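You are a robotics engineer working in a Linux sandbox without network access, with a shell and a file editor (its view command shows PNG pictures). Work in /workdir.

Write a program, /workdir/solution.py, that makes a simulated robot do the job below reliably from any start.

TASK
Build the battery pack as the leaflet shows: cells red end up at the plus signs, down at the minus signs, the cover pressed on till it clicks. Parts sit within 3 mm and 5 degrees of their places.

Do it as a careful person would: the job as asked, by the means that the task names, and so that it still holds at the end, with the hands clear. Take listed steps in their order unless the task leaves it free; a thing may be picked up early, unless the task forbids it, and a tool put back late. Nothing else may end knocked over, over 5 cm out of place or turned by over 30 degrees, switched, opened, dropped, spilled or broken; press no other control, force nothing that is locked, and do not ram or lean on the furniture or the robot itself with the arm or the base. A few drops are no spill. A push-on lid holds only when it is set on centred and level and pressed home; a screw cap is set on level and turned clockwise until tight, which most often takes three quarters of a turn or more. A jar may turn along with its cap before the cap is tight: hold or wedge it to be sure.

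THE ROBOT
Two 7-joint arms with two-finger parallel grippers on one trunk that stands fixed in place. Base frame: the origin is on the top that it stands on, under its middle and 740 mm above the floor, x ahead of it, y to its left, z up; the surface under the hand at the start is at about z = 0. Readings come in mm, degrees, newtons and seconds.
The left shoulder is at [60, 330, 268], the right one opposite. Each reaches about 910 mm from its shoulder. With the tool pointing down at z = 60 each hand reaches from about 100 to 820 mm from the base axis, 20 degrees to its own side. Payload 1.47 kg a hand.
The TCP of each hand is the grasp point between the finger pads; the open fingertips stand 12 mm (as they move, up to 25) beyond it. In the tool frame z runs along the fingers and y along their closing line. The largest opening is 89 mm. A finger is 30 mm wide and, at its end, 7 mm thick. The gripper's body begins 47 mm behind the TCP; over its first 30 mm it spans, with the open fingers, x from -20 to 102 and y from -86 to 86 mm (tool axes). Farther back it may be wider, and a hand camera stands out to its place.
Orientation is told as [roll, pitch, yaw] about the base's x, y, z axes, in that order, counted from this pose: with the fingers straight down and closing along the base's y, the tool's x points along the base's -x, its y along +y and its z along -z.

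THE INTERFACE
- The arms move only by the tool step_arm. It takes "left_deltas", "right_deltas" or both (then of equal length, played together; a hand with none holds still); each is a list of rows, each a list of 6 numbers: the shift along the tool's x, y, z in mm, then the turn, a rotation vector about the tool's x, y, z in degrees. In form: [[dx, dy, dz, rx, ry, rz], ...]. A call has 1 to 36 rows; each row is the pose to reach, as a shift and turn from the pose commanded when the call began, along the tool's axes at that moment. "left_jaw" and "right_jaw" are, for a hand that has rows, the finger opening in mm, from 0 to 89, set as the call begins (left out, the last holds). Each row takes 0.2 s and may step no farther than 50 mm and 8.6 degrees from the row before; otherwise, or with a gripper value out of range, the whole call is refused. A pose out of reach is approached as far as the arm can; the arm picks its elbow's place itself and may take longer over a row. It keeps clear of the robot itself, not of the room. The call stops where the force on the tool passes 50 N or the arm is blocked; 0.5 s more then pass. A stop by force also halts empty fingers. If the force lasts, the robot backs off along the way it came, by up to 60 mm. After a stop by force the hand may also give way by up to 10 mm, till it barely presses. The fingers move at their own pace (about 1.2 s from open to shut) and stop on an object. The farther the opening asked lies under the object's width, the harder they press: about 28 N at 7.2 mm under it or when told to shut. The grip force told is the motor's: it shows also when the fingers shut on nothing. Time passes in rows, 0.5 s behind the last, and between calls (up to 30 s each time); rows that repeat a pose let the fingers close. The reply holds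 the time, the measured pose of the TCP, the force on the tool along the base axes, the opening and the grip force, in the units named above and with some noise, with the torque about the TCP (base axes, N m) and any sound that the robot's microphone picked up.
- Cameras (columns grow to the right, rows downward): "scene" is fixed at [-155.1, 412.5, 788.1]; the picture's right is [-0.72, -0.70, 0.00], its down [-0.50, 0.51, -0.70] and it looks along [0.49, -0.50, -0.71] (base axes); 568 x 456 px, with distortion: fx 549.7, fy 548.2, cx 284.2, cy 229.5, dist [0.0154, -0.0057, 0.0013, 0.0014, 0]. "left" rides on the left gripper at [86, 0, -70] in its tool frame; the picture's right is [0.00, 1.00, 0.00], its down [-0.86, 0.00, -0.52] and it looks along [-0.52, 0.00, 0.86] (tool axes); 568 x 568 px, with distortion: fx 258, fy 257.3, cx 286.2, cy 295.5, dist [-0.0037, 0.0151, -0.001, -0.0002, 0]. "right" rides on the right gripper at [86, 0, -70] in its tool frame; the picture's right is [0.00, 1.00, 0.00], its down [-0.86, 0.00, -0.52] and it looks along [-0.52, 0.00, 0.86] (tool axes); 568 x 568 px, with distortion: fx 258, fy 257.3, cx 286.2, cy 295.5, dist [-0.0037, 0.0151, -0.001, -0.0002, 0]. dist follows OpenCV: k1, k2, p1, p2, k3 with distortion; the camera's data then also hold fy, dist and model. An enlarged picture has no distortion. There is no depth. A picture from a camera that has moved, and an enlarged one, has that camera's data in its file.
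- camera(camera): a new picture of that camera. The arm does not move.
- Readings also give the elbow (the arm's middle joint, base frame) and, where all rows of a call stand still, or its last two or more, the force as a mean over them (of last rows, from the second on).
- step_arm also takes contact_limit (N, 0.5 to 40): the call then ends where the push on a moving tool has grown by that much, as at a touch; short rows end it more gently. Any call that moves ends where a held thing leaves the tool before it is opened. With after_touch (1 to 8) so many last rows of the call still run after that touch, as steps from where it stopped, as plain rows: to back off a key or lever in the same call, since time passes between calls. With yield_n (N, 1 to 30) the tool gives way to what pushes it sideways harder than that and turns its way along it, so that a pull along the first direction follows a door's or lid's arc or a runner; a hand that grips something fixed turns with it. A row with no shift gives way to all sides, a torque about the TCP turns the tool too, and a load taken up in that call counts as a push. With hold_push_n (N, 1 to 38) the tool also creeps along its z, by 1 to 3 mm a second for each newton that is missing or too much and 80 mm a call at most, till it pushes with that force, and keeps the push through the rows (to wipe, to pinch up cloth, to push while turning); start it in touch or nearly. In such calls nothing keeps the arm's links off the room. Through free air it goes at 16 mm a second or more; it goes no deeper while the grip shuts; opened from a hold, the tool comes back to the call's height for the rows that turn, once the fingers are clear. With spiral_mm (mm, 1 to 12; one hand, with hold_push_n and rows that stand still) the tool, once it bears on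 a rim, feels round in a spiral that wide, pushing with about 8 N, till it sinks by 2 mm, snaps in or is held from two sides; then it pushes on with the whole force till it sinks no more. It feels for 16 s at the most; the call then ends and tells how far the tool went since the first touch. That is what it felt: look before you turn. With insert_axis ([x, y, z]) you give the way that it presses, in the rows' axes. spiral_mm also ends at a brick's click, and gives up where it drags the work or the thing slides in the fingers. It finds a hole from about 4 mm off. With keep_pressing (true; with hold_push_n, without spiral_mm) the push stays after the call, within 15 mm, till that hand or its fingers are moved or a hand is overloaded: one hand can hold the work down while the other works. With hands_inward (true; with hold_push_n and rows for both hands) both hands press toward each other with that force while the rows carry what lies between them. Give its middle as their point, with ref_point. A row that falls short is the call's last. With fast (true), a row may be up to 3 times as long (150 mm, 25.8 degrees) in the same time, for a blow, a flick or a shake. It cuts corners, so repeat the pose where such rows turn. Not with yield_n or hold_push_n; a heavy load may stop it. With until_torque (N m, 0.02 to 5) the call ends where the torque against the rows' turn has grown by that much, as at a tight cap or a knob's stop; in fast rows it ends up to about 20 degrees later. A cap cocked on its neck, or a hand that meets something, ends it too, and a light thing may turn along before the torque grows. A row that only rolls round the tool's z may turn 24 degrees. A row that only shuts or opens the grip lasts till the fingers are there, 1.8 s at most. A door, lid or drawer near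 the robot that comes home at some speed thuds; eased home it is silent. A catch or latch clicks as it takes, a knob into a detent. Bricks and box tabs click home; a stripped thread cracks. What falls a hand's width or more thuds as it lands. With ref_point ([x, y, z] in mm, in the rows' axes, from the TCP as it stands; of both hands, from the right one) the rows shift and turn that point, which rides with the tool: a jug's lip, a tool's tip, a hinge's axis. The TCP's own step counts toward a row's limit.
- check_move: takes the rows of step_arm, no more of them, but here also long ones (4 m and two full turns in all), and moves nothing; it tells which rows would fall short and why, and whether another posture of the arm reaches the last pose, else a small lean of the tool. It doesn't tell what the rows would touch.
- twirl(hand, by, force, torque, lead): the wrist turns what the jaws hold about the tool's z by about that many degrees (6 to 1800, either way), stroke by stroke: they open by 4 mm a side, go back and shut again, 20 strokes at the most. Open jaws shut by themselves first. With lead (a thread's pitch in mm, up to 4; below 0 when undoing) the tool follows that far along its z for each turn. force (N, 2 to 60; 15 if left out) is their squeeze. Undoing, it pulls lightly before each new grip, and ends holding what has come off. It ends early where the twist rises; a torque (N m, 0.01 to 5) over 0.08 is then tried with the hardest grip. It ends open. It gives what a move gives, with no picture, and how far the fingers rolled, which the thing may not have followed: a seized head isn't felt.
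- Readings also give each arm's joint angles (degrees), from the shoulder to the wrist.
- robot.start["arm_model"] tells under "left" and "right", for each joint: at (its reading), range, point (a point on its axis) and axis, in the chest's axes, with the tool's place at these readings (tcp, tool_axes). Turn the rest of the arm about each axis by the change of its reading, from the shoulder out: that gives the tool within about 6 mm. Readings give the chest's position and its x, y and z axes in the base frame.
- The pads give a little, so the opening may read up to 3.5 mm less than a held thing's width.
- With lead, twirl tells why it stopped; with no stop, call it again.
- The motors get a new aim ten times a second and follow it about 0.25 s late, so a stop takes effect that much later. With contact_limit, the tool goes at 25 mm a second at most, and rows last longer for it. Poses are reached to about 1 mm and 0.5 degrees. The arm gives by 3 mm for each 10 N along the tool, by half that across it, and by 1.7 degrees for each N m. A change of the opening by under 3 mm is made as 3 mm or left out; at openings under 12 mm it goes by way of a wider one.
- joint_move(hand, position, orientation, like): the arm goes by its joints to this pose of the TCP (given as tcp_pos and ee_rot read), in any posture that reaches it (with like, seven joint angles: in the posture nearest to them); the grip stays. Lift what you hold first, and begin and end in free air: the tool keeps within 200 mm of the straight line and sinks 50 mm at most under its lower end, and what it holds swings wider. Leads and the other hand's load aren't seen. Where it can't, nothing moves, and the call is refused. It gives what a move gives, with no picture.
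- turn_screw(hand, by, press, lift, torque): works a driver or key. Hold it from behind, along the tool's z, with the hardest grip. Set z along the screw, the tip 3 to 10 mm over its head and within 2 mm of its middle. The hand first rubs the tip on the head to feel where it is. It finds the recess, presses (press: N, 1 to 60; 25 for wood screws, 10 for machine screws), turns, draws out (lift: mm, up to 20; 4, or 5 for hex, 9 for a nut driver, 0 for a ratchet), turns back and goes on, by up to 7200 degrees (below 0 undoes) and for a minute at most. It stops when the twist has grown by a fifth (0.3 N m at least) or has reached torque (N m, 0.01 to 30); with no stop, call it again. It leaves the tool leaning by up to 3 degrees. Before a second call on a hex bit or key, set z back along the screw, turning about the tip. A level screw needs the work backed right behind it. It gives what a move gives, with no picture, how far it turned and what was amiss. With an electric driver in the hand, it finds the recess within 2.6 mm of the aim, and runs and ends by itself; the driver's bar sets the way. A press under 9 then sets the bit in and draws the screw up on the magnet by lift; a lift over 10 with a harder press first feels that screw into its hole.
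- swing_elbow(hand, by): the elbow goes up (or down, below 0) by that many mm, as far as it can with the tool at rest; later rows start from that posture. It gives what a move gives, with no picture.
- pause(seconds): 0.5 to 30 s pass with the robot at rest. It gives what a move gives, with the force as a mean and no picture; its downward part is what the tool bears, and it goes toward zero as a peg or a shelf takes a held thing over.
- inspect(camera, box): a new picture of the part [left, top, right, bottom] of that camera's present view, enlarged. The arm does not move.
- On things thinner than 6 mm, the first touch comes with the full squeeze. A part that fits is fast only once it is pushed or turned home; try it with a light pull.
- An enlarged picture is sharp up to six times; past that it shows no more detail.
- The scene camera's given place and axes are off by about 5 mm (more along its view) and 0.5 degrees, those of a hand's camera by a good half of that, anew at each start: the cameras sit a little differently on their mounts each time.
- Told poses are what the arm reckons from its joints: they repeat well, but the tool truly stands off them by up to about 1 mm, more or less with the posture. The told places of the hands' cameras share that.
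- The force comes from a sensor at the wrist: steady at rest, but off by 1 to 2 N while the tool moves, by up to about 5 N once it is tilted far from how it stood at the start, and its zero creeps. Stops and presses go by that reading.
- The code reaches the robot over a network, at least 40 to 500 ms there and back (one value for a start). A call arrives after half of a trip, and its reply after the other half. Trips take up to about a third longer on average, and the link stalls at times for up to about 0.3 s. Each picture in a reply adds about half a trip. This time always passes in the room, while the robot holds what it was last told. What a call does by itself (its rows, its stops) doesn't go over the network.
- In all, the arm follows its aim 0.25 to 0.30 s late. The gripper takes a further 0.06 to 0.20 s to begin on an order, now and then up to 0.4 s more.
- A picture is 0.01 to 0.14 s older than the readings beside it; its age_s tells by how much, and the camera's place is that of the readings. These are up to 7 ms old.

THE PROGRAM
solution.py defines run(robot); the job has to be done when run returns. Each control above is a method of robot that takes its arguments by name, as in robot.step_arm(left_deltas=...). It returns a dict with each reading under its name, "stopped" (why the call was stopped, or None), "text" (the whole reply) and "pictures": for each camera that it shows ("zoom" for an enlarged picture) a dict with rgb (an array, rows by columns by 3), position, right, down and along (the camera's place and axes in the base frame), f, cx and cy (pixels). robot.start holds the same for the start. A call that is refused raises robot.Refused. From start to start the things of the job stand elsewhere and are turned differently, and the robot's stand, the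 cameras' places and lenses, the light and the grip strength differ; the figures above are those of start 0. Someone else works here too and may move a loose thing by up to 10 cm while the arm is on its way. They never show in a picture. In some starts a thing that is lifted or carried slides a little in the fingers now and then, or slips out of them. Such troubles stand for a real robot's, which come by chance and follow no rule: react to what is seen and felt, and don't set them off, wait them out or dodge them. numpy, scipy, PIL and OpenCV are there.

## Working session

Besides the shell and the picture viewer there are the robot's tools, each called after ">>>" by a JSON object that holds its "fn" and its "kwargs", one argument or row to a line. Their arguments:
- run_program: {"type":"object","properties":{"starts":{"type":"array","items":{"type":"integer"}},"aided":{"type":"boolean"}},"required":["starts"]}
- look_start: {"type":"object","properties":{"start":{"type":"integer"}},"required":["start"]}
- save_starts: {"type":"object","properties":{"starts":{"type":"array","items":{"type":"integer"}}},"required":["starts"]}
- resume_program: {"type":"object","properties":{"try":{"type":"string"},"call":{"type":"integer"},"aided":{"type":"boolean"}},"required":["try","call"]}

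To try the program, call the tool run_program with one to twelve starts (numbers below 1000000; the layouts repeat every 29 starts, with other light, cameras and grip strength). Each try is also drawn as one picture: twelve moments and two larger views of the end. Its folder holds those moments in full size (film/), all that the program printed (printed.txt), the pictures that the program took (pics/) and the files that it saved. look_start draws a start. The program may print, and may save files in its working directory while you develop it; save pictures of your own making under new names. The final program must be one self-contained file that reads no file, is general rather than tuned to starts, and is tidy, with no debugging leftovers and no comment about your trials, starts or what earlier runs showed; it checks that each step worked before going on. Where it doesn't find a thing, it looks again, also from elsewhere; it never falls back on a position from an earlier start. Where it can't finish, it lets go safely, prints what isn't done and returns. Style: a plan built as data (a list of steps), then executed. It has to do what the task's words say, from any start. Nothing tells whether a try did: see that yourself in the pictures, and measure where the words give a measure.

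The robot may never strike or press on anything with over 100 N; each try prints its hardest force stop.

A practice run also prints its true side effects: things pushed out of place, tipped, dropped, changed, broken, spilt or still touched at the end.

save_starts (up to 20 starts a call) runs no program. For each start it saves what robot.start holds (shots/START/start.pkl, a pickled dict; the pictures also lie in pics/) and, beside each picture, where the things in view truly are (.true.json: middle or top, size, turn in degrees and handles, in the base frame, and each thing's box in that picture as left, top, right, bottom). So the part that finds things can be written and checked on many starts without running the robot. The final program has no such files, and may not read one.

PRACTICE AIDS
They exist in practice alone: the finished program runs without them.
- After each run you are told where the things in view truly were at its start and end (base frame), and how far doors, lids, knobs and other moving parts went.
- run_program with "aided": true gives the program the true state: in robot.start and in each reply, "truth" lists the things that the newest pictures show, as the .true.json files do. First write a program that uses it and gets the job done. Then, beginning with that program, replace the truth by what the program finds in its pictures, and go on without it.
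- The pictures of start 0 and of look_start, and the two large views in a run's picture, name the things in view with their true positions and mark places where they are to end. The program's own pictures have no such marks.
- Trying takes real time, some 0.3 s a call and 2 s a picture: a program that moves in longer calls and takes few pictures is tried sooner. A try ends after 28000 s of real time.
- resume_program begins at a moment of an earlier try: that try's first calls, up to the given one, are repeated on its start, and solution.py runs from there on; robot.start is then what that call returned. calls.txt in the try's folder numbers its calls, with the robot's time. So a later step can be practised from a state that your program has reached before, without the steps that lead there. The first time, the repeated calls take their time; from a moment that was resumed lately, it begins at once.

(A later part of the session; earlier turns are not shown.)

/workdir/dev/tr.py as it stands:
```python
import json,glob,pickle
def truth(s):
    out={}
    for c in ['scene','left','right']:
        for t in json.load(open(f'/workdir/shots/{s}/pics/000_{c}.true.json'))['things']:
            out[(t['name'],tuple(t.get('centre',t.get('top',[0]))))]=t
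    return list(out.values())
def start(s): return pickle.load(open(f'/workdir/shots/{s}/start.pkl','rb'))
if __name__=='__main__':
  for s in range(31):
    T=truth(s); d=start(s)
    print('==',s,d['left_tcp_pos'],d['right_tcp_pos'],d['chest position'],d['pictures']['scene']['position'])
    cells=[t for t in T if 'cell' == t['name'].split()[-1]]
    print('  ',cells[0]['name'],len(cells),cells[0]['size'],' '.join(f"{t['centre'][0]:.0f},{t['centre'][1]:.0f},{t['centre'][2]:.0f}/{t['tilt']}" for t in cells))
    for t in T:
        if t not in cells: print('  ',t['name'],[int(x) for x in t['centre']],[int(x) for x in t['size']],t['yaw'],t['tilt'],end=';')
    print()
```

```bash
mkdir -p /workdir/src; cd /workdir/src; cat > a_core.py <<'E'
"""Builds the 18 V battery pack as its leaflet shows.

Lengths are in mm, angles in degrees, forces in newtons; a pose is a 4 x 4 matrix.
"""
import itertools
from collections import namedtuple

import cv2
import numpy as np
from scipy import ndimage
from scipy.optimize import least_squares
from scipy.spatial.transform import Rotation


class Trouble(Exception):
    """A step did not work out; it may be tried again."""


# ---------------------------------------------------------------- poses

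EX, EY, EZ = np.eye(3)
POINT_DOWN = np.diag([-1.0, 1.0, -1.0])


def unit(v):
    v = np.asarray(v, float)
    return v / np.maximum(np.linalg.norm(v, axis=-1, keepdims=True), 1e-9)


def wrap(angle, period=360.0):
    return (angle + period / 2) % period - period / 2


def heading(v):
    return float(np.degrees(np.arctan2(v[1], v[0])))


def angle_between(a, b):
    return float(np.degrees(np.arccos(np.clip(unit(a) @ unit(b), -1, 1))))


def turn(rotvec):
    return cv2.Rodrigues(np.radians(np.asarray(rotvec, float)))[0]


def rotvec_of(matrix):
    return Rotation.from_matrix(matrix[:3, :3]).as_rotvec(degrees=True)


def pose(position=(0, 0, 0), rotation=np.eye(3)):
    out = np.eye(4)
    out[:3, :3], out[:3, 3] = rotation, position
    return out


def inverse(p):
    return pose(-p[:3, :3].T @ p[:3, 3], p[:3, :3].T)


def carry(p, points):
    return np.asarray(points, float) @ p[:3, :3].T + p[:3, 3]


def from_row(row):
    return pose(row[:3], turn(row[3:]))


def to_row(p):
    return np.r_[p[:3, 3], rotvec_of(p)]


def shifted(p, by):
    return pose(p[:3, 3] + by, p[:3, :3])


def at_height(p, z):
    return shifted(p, (z - p[2, 3]) * EZ)


def frame(z, x_hint):
    """The rotation with this z axis whose x axis is nearest to the hint."""
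    z = unit(z)
    x = unit(x_hint - (x_hint @ z) * z)
    return np.stack([x, np.cross(z, x), z], axis=1)


def tool_pose(position, yaw, lean=(0, 0, 0)):
    return pose(position, turn(yaw * EZ) @ turn(lean) @ POINT_DOWN)


def yaw_and_lean(p):
    rotation = p[:3, :3] @ POINT_DOWN
    quat = Rotation.from_matrix(rotation).as_quat()
    yaw = 2 * np.degrees(np.arctan2(quat[2], quat[3]))
    return yaw, rotvec_of(turn(-yaw * EZ) @ rotation)


def mean_pose(poses):
    rows = [to_row(inverse(poses[0]) @ p) for p in poses]
    return poses[0] @ from_row(np.mean(rows, axis=0))


def ring(count):
    angles = np.linspace(0, 2 * np.pi, count, endpoint=False)
    return np.stack([np.cos(angles), np.sin(angles), np.zeros(count)], axis=1)


def lattice(xs, ys, zs):
    return np.stack(np.meshgrid(xs, ys, zs, indexing="ij"), axis=-1).reshape(-1, 3).astype(float)


E
cat > b_view.py <<'E'
# ---------------------------------------------------------------- pictures

# How strongly a pixel shows a tone; an outline is where its tone falls off.
TONES = {
    "light": lambda r, g, b: (r + g + b) / 3,
    "dark": lambda r, g, b: -(r + g + b) / 3,
    "green": lambda r, g, b: np.maximum(g - np.maximum(r, b), 0),
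    "red": lambda r, g, b: np.maximum(r - 1.4 * g, 0),
    "blue": lambda r, g, b: np.maximum(b - r, 0),
    "yellow": lambda r, g, b: np.maximum(np.minimum(r, 1.5 * g) - 1.8 * b, 0),
    "white": lambda r, g, b: np.minimum(b, r),
}

# Whether a pixel has a colour.
COLOURS = {
    "green": lambda r, g, b: (g > 1.2 * r + 4) & (g > 1.15 * b + 2),
    "red": lambda r, g, b: (r > 1.9 * g + 8) & (b > 0.55 * g - 4),
    "blue": lambda r, g, b: (b > 1.35 * r + 8) & (b > 1.15 * g + 4),
    "yellow": lambda r, g, b: (r > 3 * b) & (g > 0.55 * r) & (r > g) & (r > 60),
}

# Points of an outline, the ways along and out of it, and the tone on its inner side.
Edge = namedtuple("Edge", "points along out tone")


class View:
    """One picture, with the corrected pose of its camera."""

    def __init__(self, picture, correction=np.eye(4)):
        self.rgb = np.asarray(picture["rgb"], np.float32)
        self.focal = np.array([picture["f"], picture.get("fy", picture["f"])])
        self.centre = np.array([picture["cx"], picture["cy"]])
        self.dist = np.asarray(picture.get("dist", np.zeros(5)), float)
        axes = np.stack([picture["right"], picture["down"], picture["along"]], axis=1)
        self.told = pose(picture["position"], Rotation.from_matrix(axes).as_matrix())
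        self.camera = self.told @ correction
        self._layers = {}

    @property
    def eye(self):
        return self.camera[:3, 3]

    def project(self, points, camera=None):
        local = carry(inverse(self.camera if camera is None else camera), points)
        depth = np.maximum(local[..., 2], 1.0)
        x, y = np.clip(local[..., 0] / depth, -3, 3), np.clip(local[..., 1] / depth, -3, 3)
        if self.dist.any():
            k1, k2, p1, p2, k3 = self.dist
            r = np.minimum(x * x + y * y, 3)
            gain = 1 + r * (k1 + r * (k2 + r * k3))
            x, y = (x * gain + 2 * p1 * x * y + p2 * (r + 2 * x * x),
                    y * gain + 2 * p2 * x * y + p1 * (r + 2 * y * y))
        return np.stack([x, y], axis=-1) * self.focal + self.centre

    def on_level(self, pixels, z):
        """Where the rays through these pixels meet the height z."""
        matrix = np.array([[self.focal[0], 0, self.centre[0]], [0, self.focal[1], self.centre[1]], [0, 0, 1]])
        flat = cv2.undistortPoints(np.asarray(pixels, float).reshape(-1, 1, 2), matrix, self.dist)[:, 0]
        rays = np.c_[flat, np.ones(len(flat))] @ self.camera[:3, :3].T
        return self.eye + rays * ((z - self.eye[2]) / np.minimum(rays[:, 2:], -0.05))

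    def shows(self, points):
        pixels = self.project(points)
        return ((pixels >= 1) & (pixels <= np.array(self.rgb.shape[1::-1]) - 2)).all(axis=-1)

    def tone(self, name):
        if ("tone", name) not in self._layers:
            self._layers["tone", name] = TONES[name](*cv2.split(self.rgb))
        return self._layers["tone", name]

    def mask(self, name):
        if ("mask", name) not in self._layers:
            smooth = cv2.GaussianBlur(self.rgb, (0, 0), 0.7)
            self._layers["mask", name] = COLOURS[name](*cv2.split(smooth)).astype(np.float32)
        return self._layers["mask", name]

    def read(self, layer, points, outside=0.0):
        """The layer's values where these points appear."""
        return sample(layer, self.project(points), outside)

    def from_above(self, layer, z, low, high, step):
        """The layer redrawn on the level z; rows run along x and columns along y."""
        xs, ys = np.arange(low[0], high[0], step), np.arange(low[1], high[1], step)
        points = lattice(xs, ys, [z]).reshape(len(xs), len(ys), 3)
        blur = 0.4 * step * self.focal[0] / max(self.eye[2] - z, 50)
        return self.read(cv2.GaussianBlur(layer, (0, 0), blur), points)


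def sample(layer, pixels, outside=0.0):
    return ndimage.map_coordinates(layer, [pixels[..., 1], pixels[..., 0]], order=1, cval=outside)


def line_edge(start, end, out, tone, spacing=2.0):
    start, end = np.asarray(start, float), np.asarray(end, float)
    count = max(int(np.linalg.norm(end - start) / spacing), 3)
    points = start + np.outer((np.arange(count) + 1) / (count + 1), end - start)
    return Edge(points, np.tile(unit(end - start), (count, 1)), np.tile(unit(out), (count, 1)), tone)


def circle_edge(centre, radius, tone, count=28):
    out = ring(count)
    return Edge(np.asarray(centre) + radius * out, np.cross(EZ, out), out, tone)


def rectangle_edges(centre, length, width, tone, spacing=2.0):
    centre, x, y = np.asarray(centre, float), length / 2 * EX, width / 2 * EY
    return [line_edge(centre + out - side, centre + out + side, out, tone, spacing)
            for out, side in ((x, y), (-x, y), (y, x), (-y, x))]


def some_of(edge, keep):
    return Edge(edge.points[keep], edge.along[keep], edge.out[keep], edge.tone)


def inside_out(edge):
    return edge._replace(out=-edge.out)


# Outline points of a model, the pixels where they were found, the normals there and mm per pixel.
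Matches = namedtuple("Matches", "points pixels normals scale tried")


def match_edges(view, edges, where, reach):
    """Seeks each outline point across the outline, up to `reach` mm either way."""
    parts, tried = [], 0
    for tone in sorted({edge.tone for edge in edges}):
        points, along, out = (np.concatenate([edge[k] for edge in edges if edge.tone == tone]) for k in range(3))
        seen = view.shows(carry(where, points))
        if not seen.any():
            continue
        points, along, out = points[seen], along[seen], out[seen]
        tried += len(points)
        pixels = view.project(carry(where, points))
        tangents = unit(view.project(carry(where, points + 0.1 * along)) - pixels)
        normals = tangents[:, ::-1] * [1, -1]
        outward = view.project(carry(where, points + 0.1 * out)) - pixels
        normals *= np.where((normals * outward).sum(axis=1) < 0, -1, 1)[:, None]
        scale = carry(inverse(view.camera) @ where, points)[:, 2] / view.focal[0]
        span = int(np.clip(reach / np.median(scale), 2, 90))
        steps = np.arange(-span - 3, span + 4)
        grid = (pixels[:, None, None] + steps[None, :, None, None] * normals[:, None, None]
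                + np.array([-1.5, 0, 1.5])[None, None, :, None] * tangents[:, None, None])
        profile = sample(view.tone(tone), grid, np.nan).mean(axis=2)
        fall = np.nan_to_num(-ndimage.gaussian_filter1d(profile, 1.0, axis=1, order=1, mode="nearest"))
        before, here, after = fall[:, 2:-4], fall[:, 3:-3], fall[:, 4:-2]
        merit = np.where((here >= before) & (here > after) & (here > 1.0), np.sqrt(np.abs(here)), 0)
        best = np.argmax(merit * np.exp(-0.7 * (steps[3:-3] / span) ** 2), axis=1)
        pick = np.arange(len(points)), best
        bend = np.minimum(before[pick] - 2 * here[pick] + after[pick], -1e-6)
        offset = best - span + (before[pick] - after[pick]) / (2 * bend)
        found = merit[pick] > 0
        parts.append([a[found] for a in (points, pixels + offset[:, None] * normals, normals, scale)])
    if not parts:
        return Matches(np.zeros((0, 3)), np.zeros((0, 2)), np.zeros((0, 2)), np.zeros(0), 0)
    return Matches(*(np.concatenate(column) for column in zip(*parts)), tried)


def misses(view, matches, where, camera=None):
    """By how many mm the model's outline points miss the pixels found for them."""
    pixels = view.project(carry(where, matches.points), camera)
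    return ((pixels - matches.pixels) * matches.normals).sum(axis=1) * matches.scale


def fit(views, outline, guess, doubt, reaches=(5, 2.5, 1.2, 0.8)):
    """Fits a model to the views; gives its pose and the share of its outline that was found.

    `outline` maps an eye, in the model's frame, to the edges seen from there;
    `doubt` is how far off the guess may be along and about the model's axes.
    """
    doubt = np.asarray(doubt, float)
    row, share = np.zeros(6), 0.0
    for reach in reaches:
        where = guess @ from_row(row)
        matched = [match_edges(v, outline(carry(inverse(where), v.eye)), where, reach) for v in views]
        scale = np.concatenate([m.scale for m in matched])
        if len(scale) < 8:
            return guess, 0.0

        def errors(r):
            return np.concatenate([misses(v, m, guess @ from_row(r)) for v, m in zip(views, matched)])

        for spread in (reach / 2, reach / 4, reach / 6, reach / 6):
            spread = np.maximum(spread, 0.5 * scale)
            error = errors(row)
            slope = np.stack([(errors(row + 0.01 * step) - error) / 0.01 for step in np.eye(6)], axis=1)
            weight = 1 / (1 + (error / spread) ** 2) ** 2 / (2 * spread) ** 2
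            row = row - np.linalg.solve(slope.T @ (slope * weight[:, None]) + np.diag(doubt ** -2.0),
                                        slope.T @ (weight * error) + row / doubt ** 2)
        share = (np.abs(errors(row)) < np.maximum(0.4, scale)).sum() / sum(m.tried for m in matched)
    return guess @ from_row(row), float(share)


def match_pattern(view, layer, pattern, z, low, high, yaws, step):
    """The pose on the level z where a flat pattern looks most like the layer, and the likeness.

    `pattern` is a picture of one pixel a mm whose rows run along the thing's x.
    """
    top = view.from_above(layer, z, low, high, step).astype(np.float32)
    small = cv2.resize(pattern, None, fx=1 / step, fy=1 / step, interpolation=cv2.INTER_AREA)
    size = int(np.hypot(*top.shape))
    middle = (np.array(top.shape) - 1) / 2
    best = -1.0, np.eye(4)
    for yaw in yaws:
        rotation = turn(yaw * EZ)[:2, :2]
        origin = middle - rotation @ np.full(2, size / 2)
        warp = np.c_[rotation[::-1, ::-1], origin[::-1]]
        turned = cv2.warpAffine(top, warp, (size, size), flags=cv2.INTER_LINEAR | cv2.WARP_INVERSE_MAP)
        product = cv2.matchTemplate(turned, small - small.mean(), cv2.TM_CCORR) / (small.size * small.std())
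        means = [cv2.boxFilter(a, -1, small.shape[::-1], anchor=(0, 0))[:product.shape[0], :product.shape[1]]
                 for a in (turned, turned * turned)]
        likeness = product / np.sqrt(np.abs(means[1] - means[0] ** 2) + (0.02 * np.ptp(layer)) ** 2 + 1e-6)
        peak = np.unravel_index(np.argmax(likeness), likeness.shape)
        if likeness[peak] > best[0]:
            place = low[:2] + step * (origin + rotation @ (peak + (np.array(small.shape) - 1) / 2))
            best = float(likeness[peak]), pose([*place, z], turn(yaw * EZ))
    return best[1], best[0]


def paint(length, width, ground, patches):
    """A pattern of patches (x, y, length, width, value); a patch without a width is a disc."""
    x, y = np.meshgrid(np.arange(length) - (length - 1) / 2, np.arange(width) - (width - 1) / 2, indexing="ij")
    pattern = np.full((length, width), ground, np.float32)
    for px, py, a, b, value in patches:
        inside = np.hypot(x - px, y - py) < a / 2 if b is None else (abs(x - px) < a / 2) & (abs(y - py) < b / 2)
        pattern[inside] = value
    return pattern


E
cat > c_housing.py <<'E'
# ---------------------------------------------------------------- the housing

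# The housing's frame: the middle of its top face, x along it away from the red mark, y toward the slot.
DECK_HEIGHT = 62.0
DECK = 134.0, 58.0
GRID_Y = -3.0
COLUMNS = (-42.0, -21.0, 0.0, 21.0, 42.0)
BORES = [(x, GRID_Y + y) for x in COLUMNS for y in (10.5, -10.5)]
BORE_RADIUS = 9.65
SLOT = 0.0, 22.1, 81.4, 5.2
RED_MARK = -59.7, -18.2, 8.2, 14.2
BENCH = np.array([100.0, -700.0]), np.array([620.0, 700.0])


def housing_outline(eye):
    edges = [circle_edge([x, y, 0], BORE_RADIUS, "dark") for x, y in BORES]
    edges += rectangle_edges([*SLOT[:2], 0], *SLOT[2:], "dark")
    edges += rectangle_edges([*RED_MARK[:2], 0], *RED_MARK[2:], "red")
    return edges + [e for e in rectangle_edges([0, 0, 0], *DECK, "dark") if (eye - e.points[0]) @ e.out[0] < 0]


def spot_housing(view):
    """The housing's rough pose in a wide view and how sure that is."""
    pattern = paint(132, 57, 1, [(x, y, 2 * BORE_RADIUS, None, 0) for x, y in BORES] + [(*SLOT, 0), (*RED_MARK, 2)])
    layer = np.log(view.rgb[..., 0] + 15)
    where, _ = match_pattern(view, layer, pattern, DECK_HEIGHT, *BENCH, range(0, 360, 6), 3)
    yaws = heading(where[:, 0]) + np.arange(-4, 5, 2)
    return match_pattern(view, layer, pattern, DECK_HEIGHT, where[:2, 3] - 85, where[:2, 3] + 85, yaws, 1.5)


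E
cd ../dev; cat > lib.py <<'E'
import glob
exec(''.join(open(f).read() for f in sorted(glob.glob('/workdir/src/*.py'))))
np.set_printoptions(precision=2,suppress=True,linewidth=170)
E
cat > t3.py <<'E'
from lib import *
from tr import *
import time
for s in range(0,29):
    d=start(s); h=[t['centre'] for t in truth(s) if t['name']=='cell housing']
    o=f'{s} {h[0][:2] if h else None}'
    for c in ('scene','left','right'):
        t=time.time(); w,l=spot_housing(View(d['pictures'][c])); o+=f' | {w[0,3]:.0f},{w[1,3]:.0f},{heading(w[:,0]):.0f} {l:.2f}'
    print(o,round(time.time()-t,1))
E
python3 t3.py
```

```text
0 [349.0, -150.0] | 349,-156,-90 0.90 | 353,-142,-70 0.47 | 344,-156,-90 0.89 0.2
1 [349.0, -50.0] | 337,-51,-90 0.83 | 571,425,56 0.53 | 344,-51,-90 0.86 0.1
2 [299.0, -200.0] | 289,-207,-90 0.86 | 466,-118,-98 0.45 | 296,-199,-90 0.82 0.1
3 [349.0, -50.0] | 349,-42,-90 0.92 | 401,380,98 0.50 | 341,-51,-90 0.81 0.1
4 [349.0, 50.0] | 343,53,-90 0.92 | 281,390,-88 0.45 | 347,50,-90 0.82 0.1
5 [349.0, 50.0] | 344,54,-90 0.89 | 448,354,-90 0.48 | 344,51,-90 0.79 0.1
6 [349.0, -100.0] | 341,-97,-90 0.91 | 346,-91,-90 0.87 | 344,-105,-90 0.87 0.1
7 [349.0, 50.0] | 350,48,-90 0.88 | 292,392,-92 0.47 | 341,51,-90 0.83 0.1
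8 [349.0, -50.0] | 347,-49,-90 0.92 | 403,376,98 0.46 | 534,80,-98 0.49 0.1
9 [349.0, -50.0] | 349,-52,-90 0.88 | 277,285,-88 0.44 | 341,-55,-90 0.80 0.1
10 [349.0, -150.0] | 344,-147,-90 0.89 | 344,-150,-90 0.91 | 344,-148,-90 0.90 0.1
11 None | 359,-58,-90 0.90 | 368,359,0 0.45 | 483,-308,168 0.46 0.2
12 [349.0, -150.0] | 355,-151,-90 0.85 | 427,287,92 0.45 | 344,-150,-90 0.84 0.1
13 [349.0, -50.0] | 344,-51,-90 0.91 | 400,573,88 0.46 | 344,-49,-90 0.90 0.1
14 None | 310,101,-90 0.91 | 409,494,-122 0.50 | 581,-67,-90 0.44 0.1
15 [349.0, -50.0] | 338,-42,-90 0.90 | 298,167,-16 0.45 | 344,-52,-90 0.85 0.2
16 [349.0, 50.0] | 352,45,-90 0.89 | 275,390,-90 0.47 | 346,51,-90 0.86 0.2
17 None | 347,-148,-90 0.88 | 341,-151,-90 0.94 | 347,-148,-90 0.84 0.1
18 [349.0, -150.0] | 347,-157,-90 0.92 | 537,-224,94 0.47 | 344,-148,-90 0.87 0.1
19 [349.0, -150.0] | 355,-147,-90 0.90 | 344,-150,-90 0.91 | 349,-148,-90 0.86 0.1
20 [299.0, -100.0] | 302,-100,-90 0.91 | 358,329,96 0.50 | 476,8,-102 0.51 0.1
21 [349.0, -100.0] | 329,-94,-90 0.90 | 422,332,88 0.49 | 343,-100,-90 0.86 0.2
22 [349.0, -150.0] | 346,-154,-90 0.86 | 344,-153,-90 0.91 | 346,-151,-90 0.87 0.2
23 [349.0, -100.0] | 355,-109,-90 0.92 | 334,258,172 0.46 | 344,-103,-90 0.85 0.2
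24 [349.0, 50.0] | 341,41,-90 0.89 | 326,405,180 0.48 | 343,54,-90 0.84 0.2
25 [299.0, -200.0] | 283,-202,-90 0.91 | 535,-269,126 0.49 | 298,-201,-90 0.87 0.2
26 [349.0, -150.0] | 350,-150,-90 0.86 | 334,188,-14 0.47 | 344,-148,-90 0.83 0.2
27 None | 341,-52,-90 0.91 | 523,104,-104 0.45 | 368,-48,-90 0.52 0.2
28 [349.0, -150.0] | 350,-151,-90 0.91 | 514,-10,-98 0.45 | 344,-150,-90 0.84 0.2
```

```bash
cd /workdir/src; cat > g_arm.py <<'E'
# ---------------------------------------------------------------- the arms

LENS = np.array([86.0, 0.0, -70.0])
ROW_MM, ROW_DEGREES, ROWS_A_CALL = 40.0, 8.0, 34


def finger_reach(opening):
    """How far the fingertips stand beyond the TCP."""
    return float(np.interp(opening, [0, 18, 30, 45, 60, 75, 89], [24.3, 25.3, 25.1, 23.8, 21.0, 17.3, 12.4]))


class Rig:
    """The robot and its newest readings."""

    def __init__(self, robot):
        self.robot, self.readings = robot, dict(robot.start)
        self.left, self.right = Arm(self, "left", 1), Arm(self, "right", -1)
        self.arms = self.left, self.right

    def call(self, control, **arguments):
        reply = getattr(self.robot, control)(**arguments)
        self.readings.update(reply)
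        return reply

    def other(self, arm):
        return self.right if arm is self.left else self.left


class Arm:
    """One arm with its gripper and camera; `aim` is the pose last commanded."""

    def __init__(self, rig, name, side):
        self.rig, self.name, self.side = rig, name, side
        self.model = {key: np.array(value, float) for key, value in rig.readings["arm_model"][name].items()}
        self.chest = pose(rig.readings["chest position"], np.array(rig.readings["chest axes"]).T)
        self.shoulder = carry(self.chest, self.model["point"][0])
        self.aim = self.measured
        self.work_yaw = 90.0 * side
        self.correction = np.eye(4)
        self.mounts = []

    def reading(self, what):
        return np.array(self.rig.readings[f"{self.name}_{what}"], float)

    @property
    def measured(self):
        rotation = Rotation.from_euler("xyz", self.reading("ee_rot"), degrees=True).as_matrix()
        return pose(self.reading("tcp_pos"), rotation @ POINT_DOWN)

    @property
    def opening(self):
        return float(self.reading("grip_width"))

    # -- kinematics

    def forward(self, joints):
        link = self.chest
        for angle, point, axis in zip(joints - self.model["at"], self.model["point"], self.model["axis"]):
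            rotation = turn(angle * axis)
            link = link @ pose(point - rotation @ point, rotation)
        return link @ pose(self.model["tcp"], self.model["tool_axes"].T)

    def bearing(self, p):
        return heading(p[:3, 3] - self.shoulder)

    def twist(self, p):
        """Roughly the wrist's roll away from the middle of its range."""
        return wrap(yaw_and_lean(p)[0] - self.bearing(p) - 180)

    def posture(self, target):
        """The joint angles that reach the pose with the elbow on top."""
        def error(free):
            return to_row(inverse(target) @ self.forward(np.insert(free, 2, 0)))

        seed = [-self.side * self.bearing(target), -10, 130, 0, 60, self.side * self.twist(target)]
        return np.insert(least_squares(error, seed, xtol=1e-4).x, 2, 0)

    def route(self, start, end, pace=1.0):
        """Poses that ease from start to end, turning the way that the wrist allows."""
        (yaw, lean), (_, end_lean) = yaw_and_lean(start), yaw_and_lean(end)
        swing = self.twist(end) - self.twist(start) + self.bearing(end) - self.bearing(start)
        if abs(wrap(swing)) < 15:
            swing = wrap(swing)
        shift = end[:3, 3] - start[:3, 3]
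        rows = max(np.linalg.norm(shift) / ROW_MM, np.hypot(swing, np.linalg.norm(end_lean - lean)) / ROW_DEGREES)
        count = int(np.ceil(rows / pace + 1))
        speeds = np.r_[0.5, np.ones(max(count - 2, 0)), 0.5]
        return [tool_pose(start[:3, 3] + t * shift, yaw + t * swing, lean + t * (end_lean - lean))
                for t in np.cumsum(speeds) / speeds.sum()]

    # -- moving

    def step(self, poses, jaw=None, **options):
        """One call of step_arm through these poses."""
        options[f"{self.name}_deltas"] = [to_row(inverse(self.aim) @ p).tolist() for p in poses]
        if jaw is not None:
            options[f"{self.name}_jaw"] = float(np.clip(jaw, 0, 89))
        reply = self.rig.call("step_arm", **options)
        error = to_row(inverse(poses[-1]) @ self.measured)
        self.aim = poses[-1] @ from_row(np.where(np.abs(error) > [1.2, 1.2, 1.2, 0.6, 0.6, 0.6], 1, 0.3) * error)
        return reply

    def move(self, *targets, jaw=None, pace=1.0):
        """Moves through free air."""
        poses = []
        for start, end in zip((self.aim, *targets), targets):
            poses += self.route(start, end, pace)
        poses.append(poses[-1])
        while poses:
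            count = 1
            while count < min(len(poses), ROWS_A_CALL) and np.linalg.norm(rotvec_of(inverse(self.aim) @ poses[count])) < 165:
                count += 1
            reply = self.step(poses[:count], jaw)
            if reply["stopped"]:
                raise Trouble(f"the {self.name} arm was {reply['stopped']}")
            poses, jaw = poses[count:], None
        short = to_row(inverse(targets[-1]) @ self.measured)
        if np.linalg.norm(short[:3]) > 8 or np.linalg.norm(short[3:]) > 4:
            raise Trouble(f"the {self.name} arm fell short of its aim")

    def unwind(self, target):
        """Goes to a pose in free air by the joints, ending with the elbow on top."""
        angles = Rotation.from_matrix(target[:3, :3] @ POINT_DOWN).as_euler("xyz", degrees=True)
        try:
            self.rig.call("joint_move", hand=self.name, position=target[:3, 3].tolist(),
                          orientation=angles.tolist(), like=self.posture(target).tolist())
            self.aim = self.measured
        except self.rig.robot.Refused:
            self.move(target)

    def set_jaw(self, opening):
        rows = 2 + int(abs(opening - self.opening) / 14)
        self.step([self.aim] * rows, opening)

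    # -- looking

    def _view(self, picture):
        view = View(picture, self.correction)
        self.mounts.append(inverse(self.measured) @ view.told)
        return view

    def tool_at(self, view):
        """The tool's pose when the picture was taken."""
        return view.told @ inverse(mean_pose(self.mounts[-12:]))

    def look(self):
        return self._view(self.rig.call("camera", camera=self.name)["pictures"][self.name])

    def look_at(self, points):
        """An enlarged picture that holds these points."""
        lens = View(self.rig.robot.start["pictures"][self.name])
        mount = self.mounts[-1] if self.mounts else self.first_mount
        pixels = lens.project(points, self.measured @ mount @ self.correction)
        limit = np.array(lens.rgb.shape[1::-1])
        size = int(np.clip(np.ptp(pixels, axis=0).max(), 96, limit.min()))
        left, top = np.clip((pixels.min(axis=0) + pixels.max(axis=0) - size) / 2, 0, limit - size).astype(int).tolist()
        reply = self.rig.call("inspect", camera=self.name, box=[left, top, left + size, top + size])
        return self._view(reply["pictures"]["zoom"])


def vantage(point, height, yaw, slant=0.0):
    """The upright tool pose whose camera sees the point from this height, `slant` off the vertical."""
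    tool = tool_pose((0, 0, 0), yaw)
    eye = point + height * (EZ + np.tan(np.radians(slant)) * tool[:3, 0])
    return shifted(tool, eye - tool[:3, :3] @ LENS)


def box_round(where, half_sizes):
    return carry(where, lattice(*[(-h, h) for h in half_sizes]))


E
python3 - <<'E'
s=open('g_arm.py').read()
s=s.replace("        self.mounts = []\n","        self.lens = View(rig.readings[\"pictures\"][name])\n        self.mounts = [inverse(self.aim) @ self.lens.told]\n")
s=s.replace("""        lens = View(self.rig.robot.start["pictures"][self.name])
        mount = self.mounts[-1] if self.mounts else self.first_mount
        pixels = lens.project(points, self.measured @ mount @ self.correction)
        limit = np.array(lens.rgb""","""        pixels = self.lens.project(points, self.measured @ self.mounts[-1] @ self.correction)
        limit = np.array(self.lens.rgb""")
open('g_arm.py','w').write(s)
E
cd ../dev; cat > logtail.py <<'E'


class _Log:
    def __init__(s, robot):
        s._r = robot; s.start = robot.start; s.Refused = robot.Refused; s.log = [('start', {}, s._strip(robot.start))]
    def _strip(s, r):
        r = dict(r)
        r['pictures'] = {k: {**p, 'rgb': cv2.imencode('.png', np.asarray(p['rgb']))[1]} for k, p in r.get('pictures', {}).items()}
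        return r
    def __getattr__(s, n):
        def f(**k):
            try: r = getattr(s._r, n)(**k)
            except s._r.Refused as e:
                print('REFUSED', n, e); raise
            s.log.append((n, k, s._strip(r))); return r
        return f
_run = run
_print = print
def run(robot):
    import pickle, traceback
    global print
    np.set_printoptions(precision=2, suppress=True, linewidth=170)
    L = _Log(robot)
    lines = []
    def print(*a):
        lines.append(f"[{len(L.log)-1} {next(r['time_s'] for _,_,r in L.log[::-1] if 'time_s' in r):.0f}s] " + ' '.join(str(x) for x in a))
    globals()['DBG'] = print
    try: _run(L)
    except Exception: lines.append(traceback.format_exc())
    pickle.dump(L.log, open('log.pkl', 'wb'))
    open('log.txt', 'w').write('\n'.join(lines) + '\n')
    _print('\n'.join(lines[-1:])[-300:])
E
cat > build.sh <<'E'
#!/bin/bash
# build.sh [extra.py]  -> dev build with logging
cd /workdir; cat src/*.py $1 dev/logtail.py > solution.py; python3 -c "import ast;ast.parse(open('solution.py').read())"
E
chmod +x build.sh
cat > x1.py <<'E'
def run(robot):
    rig=Rig(robot)
    H,l=max((spot_housing(View(p)) for p in robot.start['pictures'].values()),key=lambda a:a[1])
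    h=H[:3,3]
    park=lambda a: tool_pose([330,h[1]+380*a.side,300],a.work_yaw)
    for a in (rig.right,rig.left):
        a.unwind(park(a)); print(a.name,a.reading('joint angles'),a.posture(park(a)))
    for a in rig.arms:
        for dy,hh,sl in ((0,200,0),(-90,170,28),(0,150,20),(90,180,10),(0,170,-5)):
            t=vantage(h,hh,a.work_yaw+dy*a.side,sl)
            a.move(t); e1=to_row(inverse(t)@a.measured)
            a.look_at(box_round(H,(80,45,0)))
            print(a.name,e1,to_row(inverse(t)@a.measured),a.reading('joint angles'))
        a.move(tool_pose([h[0]-30,h[1]+250*a.side,280],a.work_yaw)); a.look()
        a.look_at(box_round(pose([h[0]-30,h[1]+260*a.side,40]),(200,160,0)))
        a.move(tool_pose([h[0]-20,h[1]+330*a.side,190],a.work_yaw)); 
        a.look_at(box_round(pose([h[0]-20,h[1]+280*a.side,40]),(130,130,0)))
        a.move(park(a)); print(a.name,a.reading('joint angles'))
E
./build.sh dev/x1.py
```

```text
(no output)
```

>>> {"fn": "run_program", "kwargs": {
  "starts": [3,7,14,16,22,25],
  "aided": true
}}

```text
start 3: the program ran to its end; ended at 56 s after 34 calls; force stops 0; side effects: none; picture: runs/007_start3/film.png
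truly, at the start (base frame, mm): green cell middle [214.0, 290.0, 33.0], turned 28.0 degrees; green cell middle [270.0, 235.0, 44.0], turned -90.0 degrees; green cell middle [206.0, 186.0, 33.0], turned -69.0 degrees; green cell middle [320.0, 310.0, 44.0], turned -90.0 degrees; green cell middle [320.0, 260.0, 44.0], turned -90.0 degrees; green cell middle [320.0, 210.0, 44.0], turned -90.0 degrees; green cell middle [314.0, 87.0, 16.0], turned -1.0 degrees; green cell middle [401.0, 276.0, 42.0], turned 122.0 degrees; green cell middle [370.0, 235.0, 44.0], turned -90.0 degrees; green cell middle [415.0, 159.0, 42.0], turned 125.0 degrees; blue circuit board middle [443.0, 235.0, 37.0], turned -90.0 degrees; white cell spacer middle [352.0, -336.0, 22.0], turned -88.0 degrees; yellow contact plate middle [430.0, -333.0, 19.0], turned -88.0 degrees; red pack cover middle [246.0, -330.0, 26.0], turned 116.0 degrees; battery leaflet middle [599.0, -155.0, 133.0], turned -93.0 degrees; cell housing middle [349.0, -50.0, 53.0], turned -90.0 degrees
truly, at the end (base frame, mm): green cell middle [214.0, 290.0, 33.0], turned 28.0 degrees; green cell middle [270.0, 235.0, 44.0], turned -90.0 degrees; green cell middle [206.0, 186.0, 33.0], turned -69.0 degrees; green cell middle [320.0, 310.0, 44.0], turned -90.0 degrees; green cell middle [320.0, 260.0, 44.0], turned -90.0 degrees; green cell middle [320.0, 210.0, 44.0], turned -90.0 degrees; green cell middle [314.0, 87.0, 16.0], turned -1.0 degrees; green cell middle [401.0, 276.0, 42.0], turned 122.0 degrees; green cell middle [370.0, 235.0, 44.0], turned -90.0 degrees; green cell middle [415.0, 159.0, 42.0], turned 125.0 degrees; blue circuit board middle [443.0, 235.0, 37.0], turned -90.0 degrees; white cell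 spacer middle [352.0, -336.0, 22.0], turned -88.0 degrees; yellow contact plate middle [430.0, -333.0, 19.0], turned -88.0 degrees; red pack cover middle [246.0, -330.0, 26.0], turned 116.0 degrees; cell board middle [350.0, 235.0, 15.0], turned -90.0 degrees; pack parts board middle [336.0, -336.0, 9.0], turned -88.0 degrees
[34 56s] right [ -10.9  -38.9   -5.8  138.5   -3.7   80.1 -104.8]

start 7: the program ran to its end; ended at 53 s after 34 calls; force stops 0; side effects: none; picture: runs/007_start7/film.png
truly, at the start (base frame, mm): green cell middle [193.0, 398.0, 9.0], turned 93.0 degrees; green cell middle [283.0, 335.0, 44.0], turned -91.0 degrees; green cell middle [283.0, 285.0, 44.0], turned -91.0 degrees; green cell middle [335.0, 409.0, 44.0], turned -91.0 degrees; green cell middle [334.0, 359.0, 44.0], turned -91.0 degrees; green cell middle [333.0, 309.0, 44.0], turned -91.0 degrees; green cell middle [355.0, 187.0, 16.0], turned 169.0 degrees; green cell middle [384.0, 383.0, 44.0], turned -91.0 degrees; green cell middle [383.0, 333.0, 44.0], turned -91.0 degrees; green cell middle [433.0, 258.0, 42.0], turned 16.0 degrees; blue circuit board middle [456.0, 332.0, 37.0], turned -91.0 degrees; white cell spacer middle [369.0, -236.0, 22.0], turned -87.0 degrees; yellow contact plate middle [447.0, -233.0, 19.0], turned -87.0 degrees; red pack cover middle [247.0, -164.0, 26.0], turned 46.0 degrees; battery leaflet middle [606.0, -6.0, 133.0], turned -90.0 degrees; cell housing middle [349.0, 50.0, 53.0], turned -90.0 degrees
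truly, at the end (base frame, mm): green cell middle [193.0, 398.0, 9.0], turned 93.0 degrees; green cell middle [283.0, 335.0, 44.0], turned -91.0 degrees; green cell middle [283.0, 285.0, 44.0], turned -91.0 degrees; green cell middle [335.0, 409.0, 44.0], turned -91.0 degrees; green cell middle [334.0, 359.0, 44.0], turned -91.0 degrees; green cell middle [333.0, 309.0, 44.0], turned -91.0 degrees; green cell middle [355.0, 187.0, 16.0], turned 169.0 degrees; green cell middle [384.0, 383.0, 44.0], turned -91.0 degrees; green cell middle [383.0, 333.0, 44.0], turned -91.0 degrees; green cell middle [433.0, 258.0, 42.0], turned 16.0 degrees; blue circuit board middle [456.0, 332.0, 37.0], turned -91.0 degrees; white cell spacer middle [369.0, -236.0, 22.0], turned -87.0 degrees; yellow contact plate middle [447.0, -233.0, 19.0], turned -87.0 degrees; red pack cover middle [247.0, -164.0, 26.0], turned 46.0 degrees; cell board middle [363.0, 334.0, 15.0], turned -91.0 degrees; pack parts board middle [353.0, -237.0, 9.0], turned -87.0 degrees
[34 53s] right [  9.4 -42.   -6.9 140.1  -4.8  81.9 -85.1]

start 14: the program ran to its end; ended at 68 s after 32 calls; force stops 0; side effects: none; picture: runs/007_start14/film.png
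truly, at the start (base frame, mm): green cell middle [220.0, 435.0, 44.0], turned -90.0 degrees; green cell middle [220.0, 385.0, 44.0], turned -90.0 degrees; green cell middle [154.0, 341.0, 33.0], turned -67.0 degrees; green cell middle [270.0, 460.0, 44.0], turned -90.0 degrees; green cell middle [270.0, 410.0, 44.0], turned -90.0 degrees; green cell middle [270.0, 360.0, 44.0], turned -90.0 degrees; green cell middle [298.0, 240.0, 16.0], turned -176.0 degrees; green cell middle [320.0, 435.0, 44.0], turned -90.0 degrees; green cell middle [320.0, 385.0, 44.0], turned -90.0 degrees; green cell middle [320.0, 335.0, 44.0], turned -90.0 degrees; blue circuit board middle [393.0, 385.0, 37.0], turned -90.0 degrees; white cell spacer middle [282.0, -183.0, 22.0], turned -94.0 degrees; yellow contact plate middle [360.0, -188.0, 19.0], turned -94.0 degrees; red pack cover middle [193.0, -136.0, 26.0], turned -91.0 degrees; orange t-shirt middle [405.0, -414.0, 35.0], its own corners (two of the hem, then the upper outer ends) [[410.0, -333.0, 2.0], [428.0, -409.0, 1.0], [307.0, -430.0, 1.0], [478.0, -353.0, 3.0]], the middle of its top edge [352.0, -506.0, 2.0], 17% lying open; pack parts board middle [267.0, -182.0, 9.0], turned -94.0 degrees
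truly, at the end (base frame, mm): green cell middle [220.0, 435.0, 44.0], turned -90.0 degrees; green cell middle [220.0, 385.0, 44.0], turned -90.0 degrees; green cell middle [154.0, 341.0, 33.0], turned -67.0 degrees; green cell middle [270.0, 460.0, 44.0], turned -90.0 degrees; green cell middle [270.0, 410.0, 44.0], turned -90.0 degrees; green cell middle [270.0, 360.0, 44.0], turned -90.0 degrees; green cell middle [298.0, 240.0, 16.0], turned -176.0 degrees; green cell middle [320.0, 435.0, 44.0], turned -90.0 degrees; green cell middle [320.0, 385.0, 44.0], turned -90.0 degrees; green cell middle [320.0, 335.0, 44.0], turned -90.0 degrees; blue circuit board middle [393.0, 385.0, 37.0], turned -90.0 degrees; white cell spacer middle [282.0, -183.0, 22.0], turned -94.0 degrees; yellow contact plate middle [360.0, -188.0, 19.0], turned -94.0 degrees; red pack cover middle [193.0, -136.0, 26.0], turned -91.0 degrees; pack parts board middle [267.0, -182.0, 9.0], turned -94.0 degrees; cell board middle [300.0, 385.0, 15.0], turned -90.0 degrees
  ~~~~~~^^^^^^^^^^^^^^^^^^^^^^^^^^^^^^^^^^^^^^^^^^^^^^^^^^^^^
  File "solution.py", line 485, in move
    raise Trouble(f"the {self.name} arm was {reply['stopped']}")
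<run_path>.Trouble: the right arm was stopped in row 4 (right hand): the arm was blocked; the commanded pose is now the measured one

start 16: the program ran to its end; ended at 65 s after 34 calls; force stops 0; side effects: none; picture: runs/007_start16/film.png
truly, at the start (base frame, mm): green cell middle [182.0, 391.0, 9.0], turned -89.0 degrees; green cell middle [270.0, 335.0, 44.0], turned -90.0 degrees; green cell middle [178.0, 280.0, 9.0], turned 90.0 degrees; green cell middle [320.0, 410.0, 44.0], turned -90.0 degrees; green cell middle [320.0, 360.0, 44.0], turned -90.0 degrees; green cell middle [320.0, 310.0, 44.0], turned -90.0 degrees; green cell middle [303.0, 189.0, 16.0], turned 128.0 degrees; green cell middle [370.0, 385.0, 44.0], turned -90.0 degrees; green cell middle [370.0, 335.0, 44.0], turned -90.0 degrees; green cell middle [423.0, 196.0, 9.0], turned -168.0 degrees; blue circuit board middle [443.0, 335.0, 37.0], turned -90.0 degrees; white cell spacer middle [350.0, -227.0, 22.0], turned -95.0 degrees; yellow contact plate middle [427.0, -235.0, 19.0], turned -95.0 degrees; red pack cover middle [245.0, -174.0, 26.0], turned -77.0 degrees; battery leaflet middle [611.0, 49.0, 133.0], turned -91.0 degrees; cell housing middle [349.0, 50.0, 53.0], turned -90.0 degrees
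truly, at the end (base frame, mm): green cell middle [182.0, 391.0, 9.0], turned -89.0 degrees; green cell middle [270.0, 335.0, 44.0], turned -90.0 degrees; green cell middle [178.0, 280.0, 9.0], turned 90.0 degrees; green cell middle [320.0, 410.0, 44.0], turned -90.0 degrees; green cell middle [320.0, 360.0, 44.0], turned -90.0 degrees; green cell middle [320.0, 310.0, 44.0], turned -90.0 degrees; green cell middle [303.0, 189.0, 16.0], turned 128.0 degrees; green cell middle [370.0, 385.0, 44.0], turned -90.0 degrees; green cell middle [370.0, 335.0, 44.0], turned -90.0 degrees; green cell middle [423.0, 196.0, 9.0], turned -168.0 degrees; blue circuit board middle [443.0, 335.0, 37.0], turned -90.0 degrees; white cell spacer middle [350.0, -227.0, 22.0], turned -95.0 degrees; yellow contact plate middle [427.0, -235.0, 19.0], turned -95.0 degrees; red pack cover middle [245.0, -174.0, 26.0], turned -77.0 degrees; cell board middle [350.0, 335.0, 15.0], turned -90.0 degrees; pack parts board middle [334.0, -226.0, 9.0], turned -95.0 degrees
[34 65s] right [  9.  -42.1  -7.2 140.4  -4.8  81.6 -85.4]

start 22: the program ran to its end; ended at 56 s after 34 calls; force stops 0; side effects: none; picture: runs/007_start22/film.png
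truly, at the start (base frame, mm): green cell middle [270.0, 185.0, 44.0], turned -90.0 degrees; green cell middle [270.0, 135.0, 44.0], turned -90.0 degrees; green cell middle [233.0, 80.0, 42.0], turned -114.0 degrees; green cell middle [320.0, 210.0, 44.0], turned -90.0 degrees; green cell middle [320.0, 160.0, 44.0], turned -90.0 degrees; green cell middle [320.0, 110.0, 44.0], turned -90.0 degrees; green cell middle [337.0, -2.0, 9.0], turned -179.0 degrees; green cell middle [471.0, 159.0, 42.0], turned 164.0 degrees; green cell middle [370.0, 135.0, 44.0], turned -90.0 degrees; green cell middle [429.0, -17.0, 9.0], turned -154.0 degrees; blue circuit board middle [443.0, 135.0, 37.0], turned -90.0 degrees; white cell spacer middle [371.0, -430.0, 22.0], turned -95.0 degrees; yellow contact plate middle [448.0, -437.0, 19.0], turned -95.0 degrees; red pack cover middle [283.0, -422.0, 26.0], turned -95.0 degrees; cell housing middle [349.0, -150.0, 53.0], turned -90.0 degrees; pack jig middle [345.0, -150.0, 16.0], turned -90.0 degrees
truly, at the end (base frame, mm): green cell middle [270.0, 185.0, 44.0], turned -90.0 degrees; green cell middle [270.0, 135.0, 44.0], turned -90.0 degrees; green cell middle [233.0, 80.0, 42.0], turned -114.0 degrees; green cell middle [320.0, 210.0, 44.0], turned -90.0 degrees; green cell middle [320.0, 160.0, 44.0], turned -90.0 degrees; green cell middle [320.0, 110.0, 44.0], turned -90.0 degrees; green cell middle [337.0, -2.0, 9.0], turned -179.0 degrees; green cell middle [471.0, 159.0, 42.0], turned 164.0 degrees; green cell middle [370.0, 135.0, 44.0], turned -90.0 degrees; green cell middle [429.0, -17.0, 9.0], turned -154.0 degrees; blue circuit board middle [443.0, 135.0, 37.0], turned -90.0 degrees; white cell spacer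 middle [371.0, -430.0, 22.0], turned -95.0 degrees; yellow contact plate middle [448.0, -437.0, 19.0], turned -95.0 degrees; red pack cover middle [283.0, -422.0, 26.0], turned -95.0 degrees; cell board middle [350.0, 135.0, 15.0], turned -90.0 degrees; pack parts board middle [355.0, -428.0, 9.0], turned -95.0 degrees
[34 56s] right [ -32.9  -27.7   -3.3  131.1   -1.5   76.6 -125.4]

start 25: the program ran to its end; ended at 51 s after 34 calls; force stops 0; side effects: none; picture: runs/007_start25/film.png
truly, at the start (base frame, mm): green cell middle [199.0, 145.0, 44.0], turned -90.0 degrees; green cell middle [199.0, 95.0, 44.0], turned -90.0 degrees; green cell middle [199.0, 45.0, 44.0], turned -90.0 degrees; green cell middle [249.0, 170.0, 44.0], turned -90.0 degrees; green cell middle [249.0, 120.0, 44.0], turned -90.0 degrees; green cell middle [249.0, 70.0, 44.0], turned -90.0 degrees; green cell middle [249.0, 20.0, 44.0], turned -90.0 degrees; green cell middle [330.0, 126.0, 42.0], turned 173.0 degrees; green cell middle [299.0, 95.0, 44.0], turned -90.0 degrees; green cell middle [349.0, 30.0, 42.0], turned 20.0 degrees; blue circuit board middle [372.0, 95.0, 37.0], turned -90.0 degrees; white cell spacer middle [274.0, -473.0, 22.0], turned -88.0 degrees; yellow contact plate middle [352.0, -471.0, 19.0], turned -88.0 degrees; red pack cover middle [159.0, -470.0, 26.0], turned -9.0 degrees; battery leaflet middle [526.0, -269.0, 133.0], turned -95.0 degrees; cell housing middle [299.0, -200.0, 53.0], turned -90.0 degrees
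truly, at the end (base frame, mm): green cell middle [199.0, 145.0, 44.0], turned -90.0 degrees; green cell middle [199.0, 95.0, 44.0], turned -90.0 degrees; green cell middle [199.0, 45.0, 44.0], turned -90.0 degrees; green cell middle [249.0, 170.0, 44.0], turned -90.0 degrees; green cell middle [249.0, 120.0, 44.0], turned -90.0 degrees; green cell middle [249.0, 70.0, 44.0], turned -90.0 degrees; green cell middle [249.0, 20.0, 44.0], turned -90.0 degrees; green cell middle [330.0, 126.0, 42.0], turned 173.0 degrees; green cell middle [299.0, 95.0, 44.0], turned -90.0 degrees; green cell middle [349.0, 30.0, 42.0], turned 20.0 degrees; blue circuit board middle [372.0, 95.0, 37.0], turned -90.0 degrees; white cell spacer middle [274.0, -473.0, 22.0], turned -88.0 degrees; yellow contact plate middle [352.0, -471.0, 19.0], turned -88.0 degrees; red pack cover middle [159.0, -470.0, 26.0], turned -9.0 degrees; orange t-shirt middle [405.0, -714.0, 35.0], its own corners (two of the hem, then the upper outer ends) [[410.0, -633.0, 2.0], [428.0, -709.0, 1.0], [307.0, -730.0, 1.0], [478.0, -653.0, 3.0]], the middle of its top edge [353.0, -806.0, 2.0], 17% lying open; cell board middle [279.0, 95.0, 15.0], turned -90.0 degrees
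[34 51s] right [ -31.   -21.6  -10.1  126.1   -3.9   75.3 -129.3]
```

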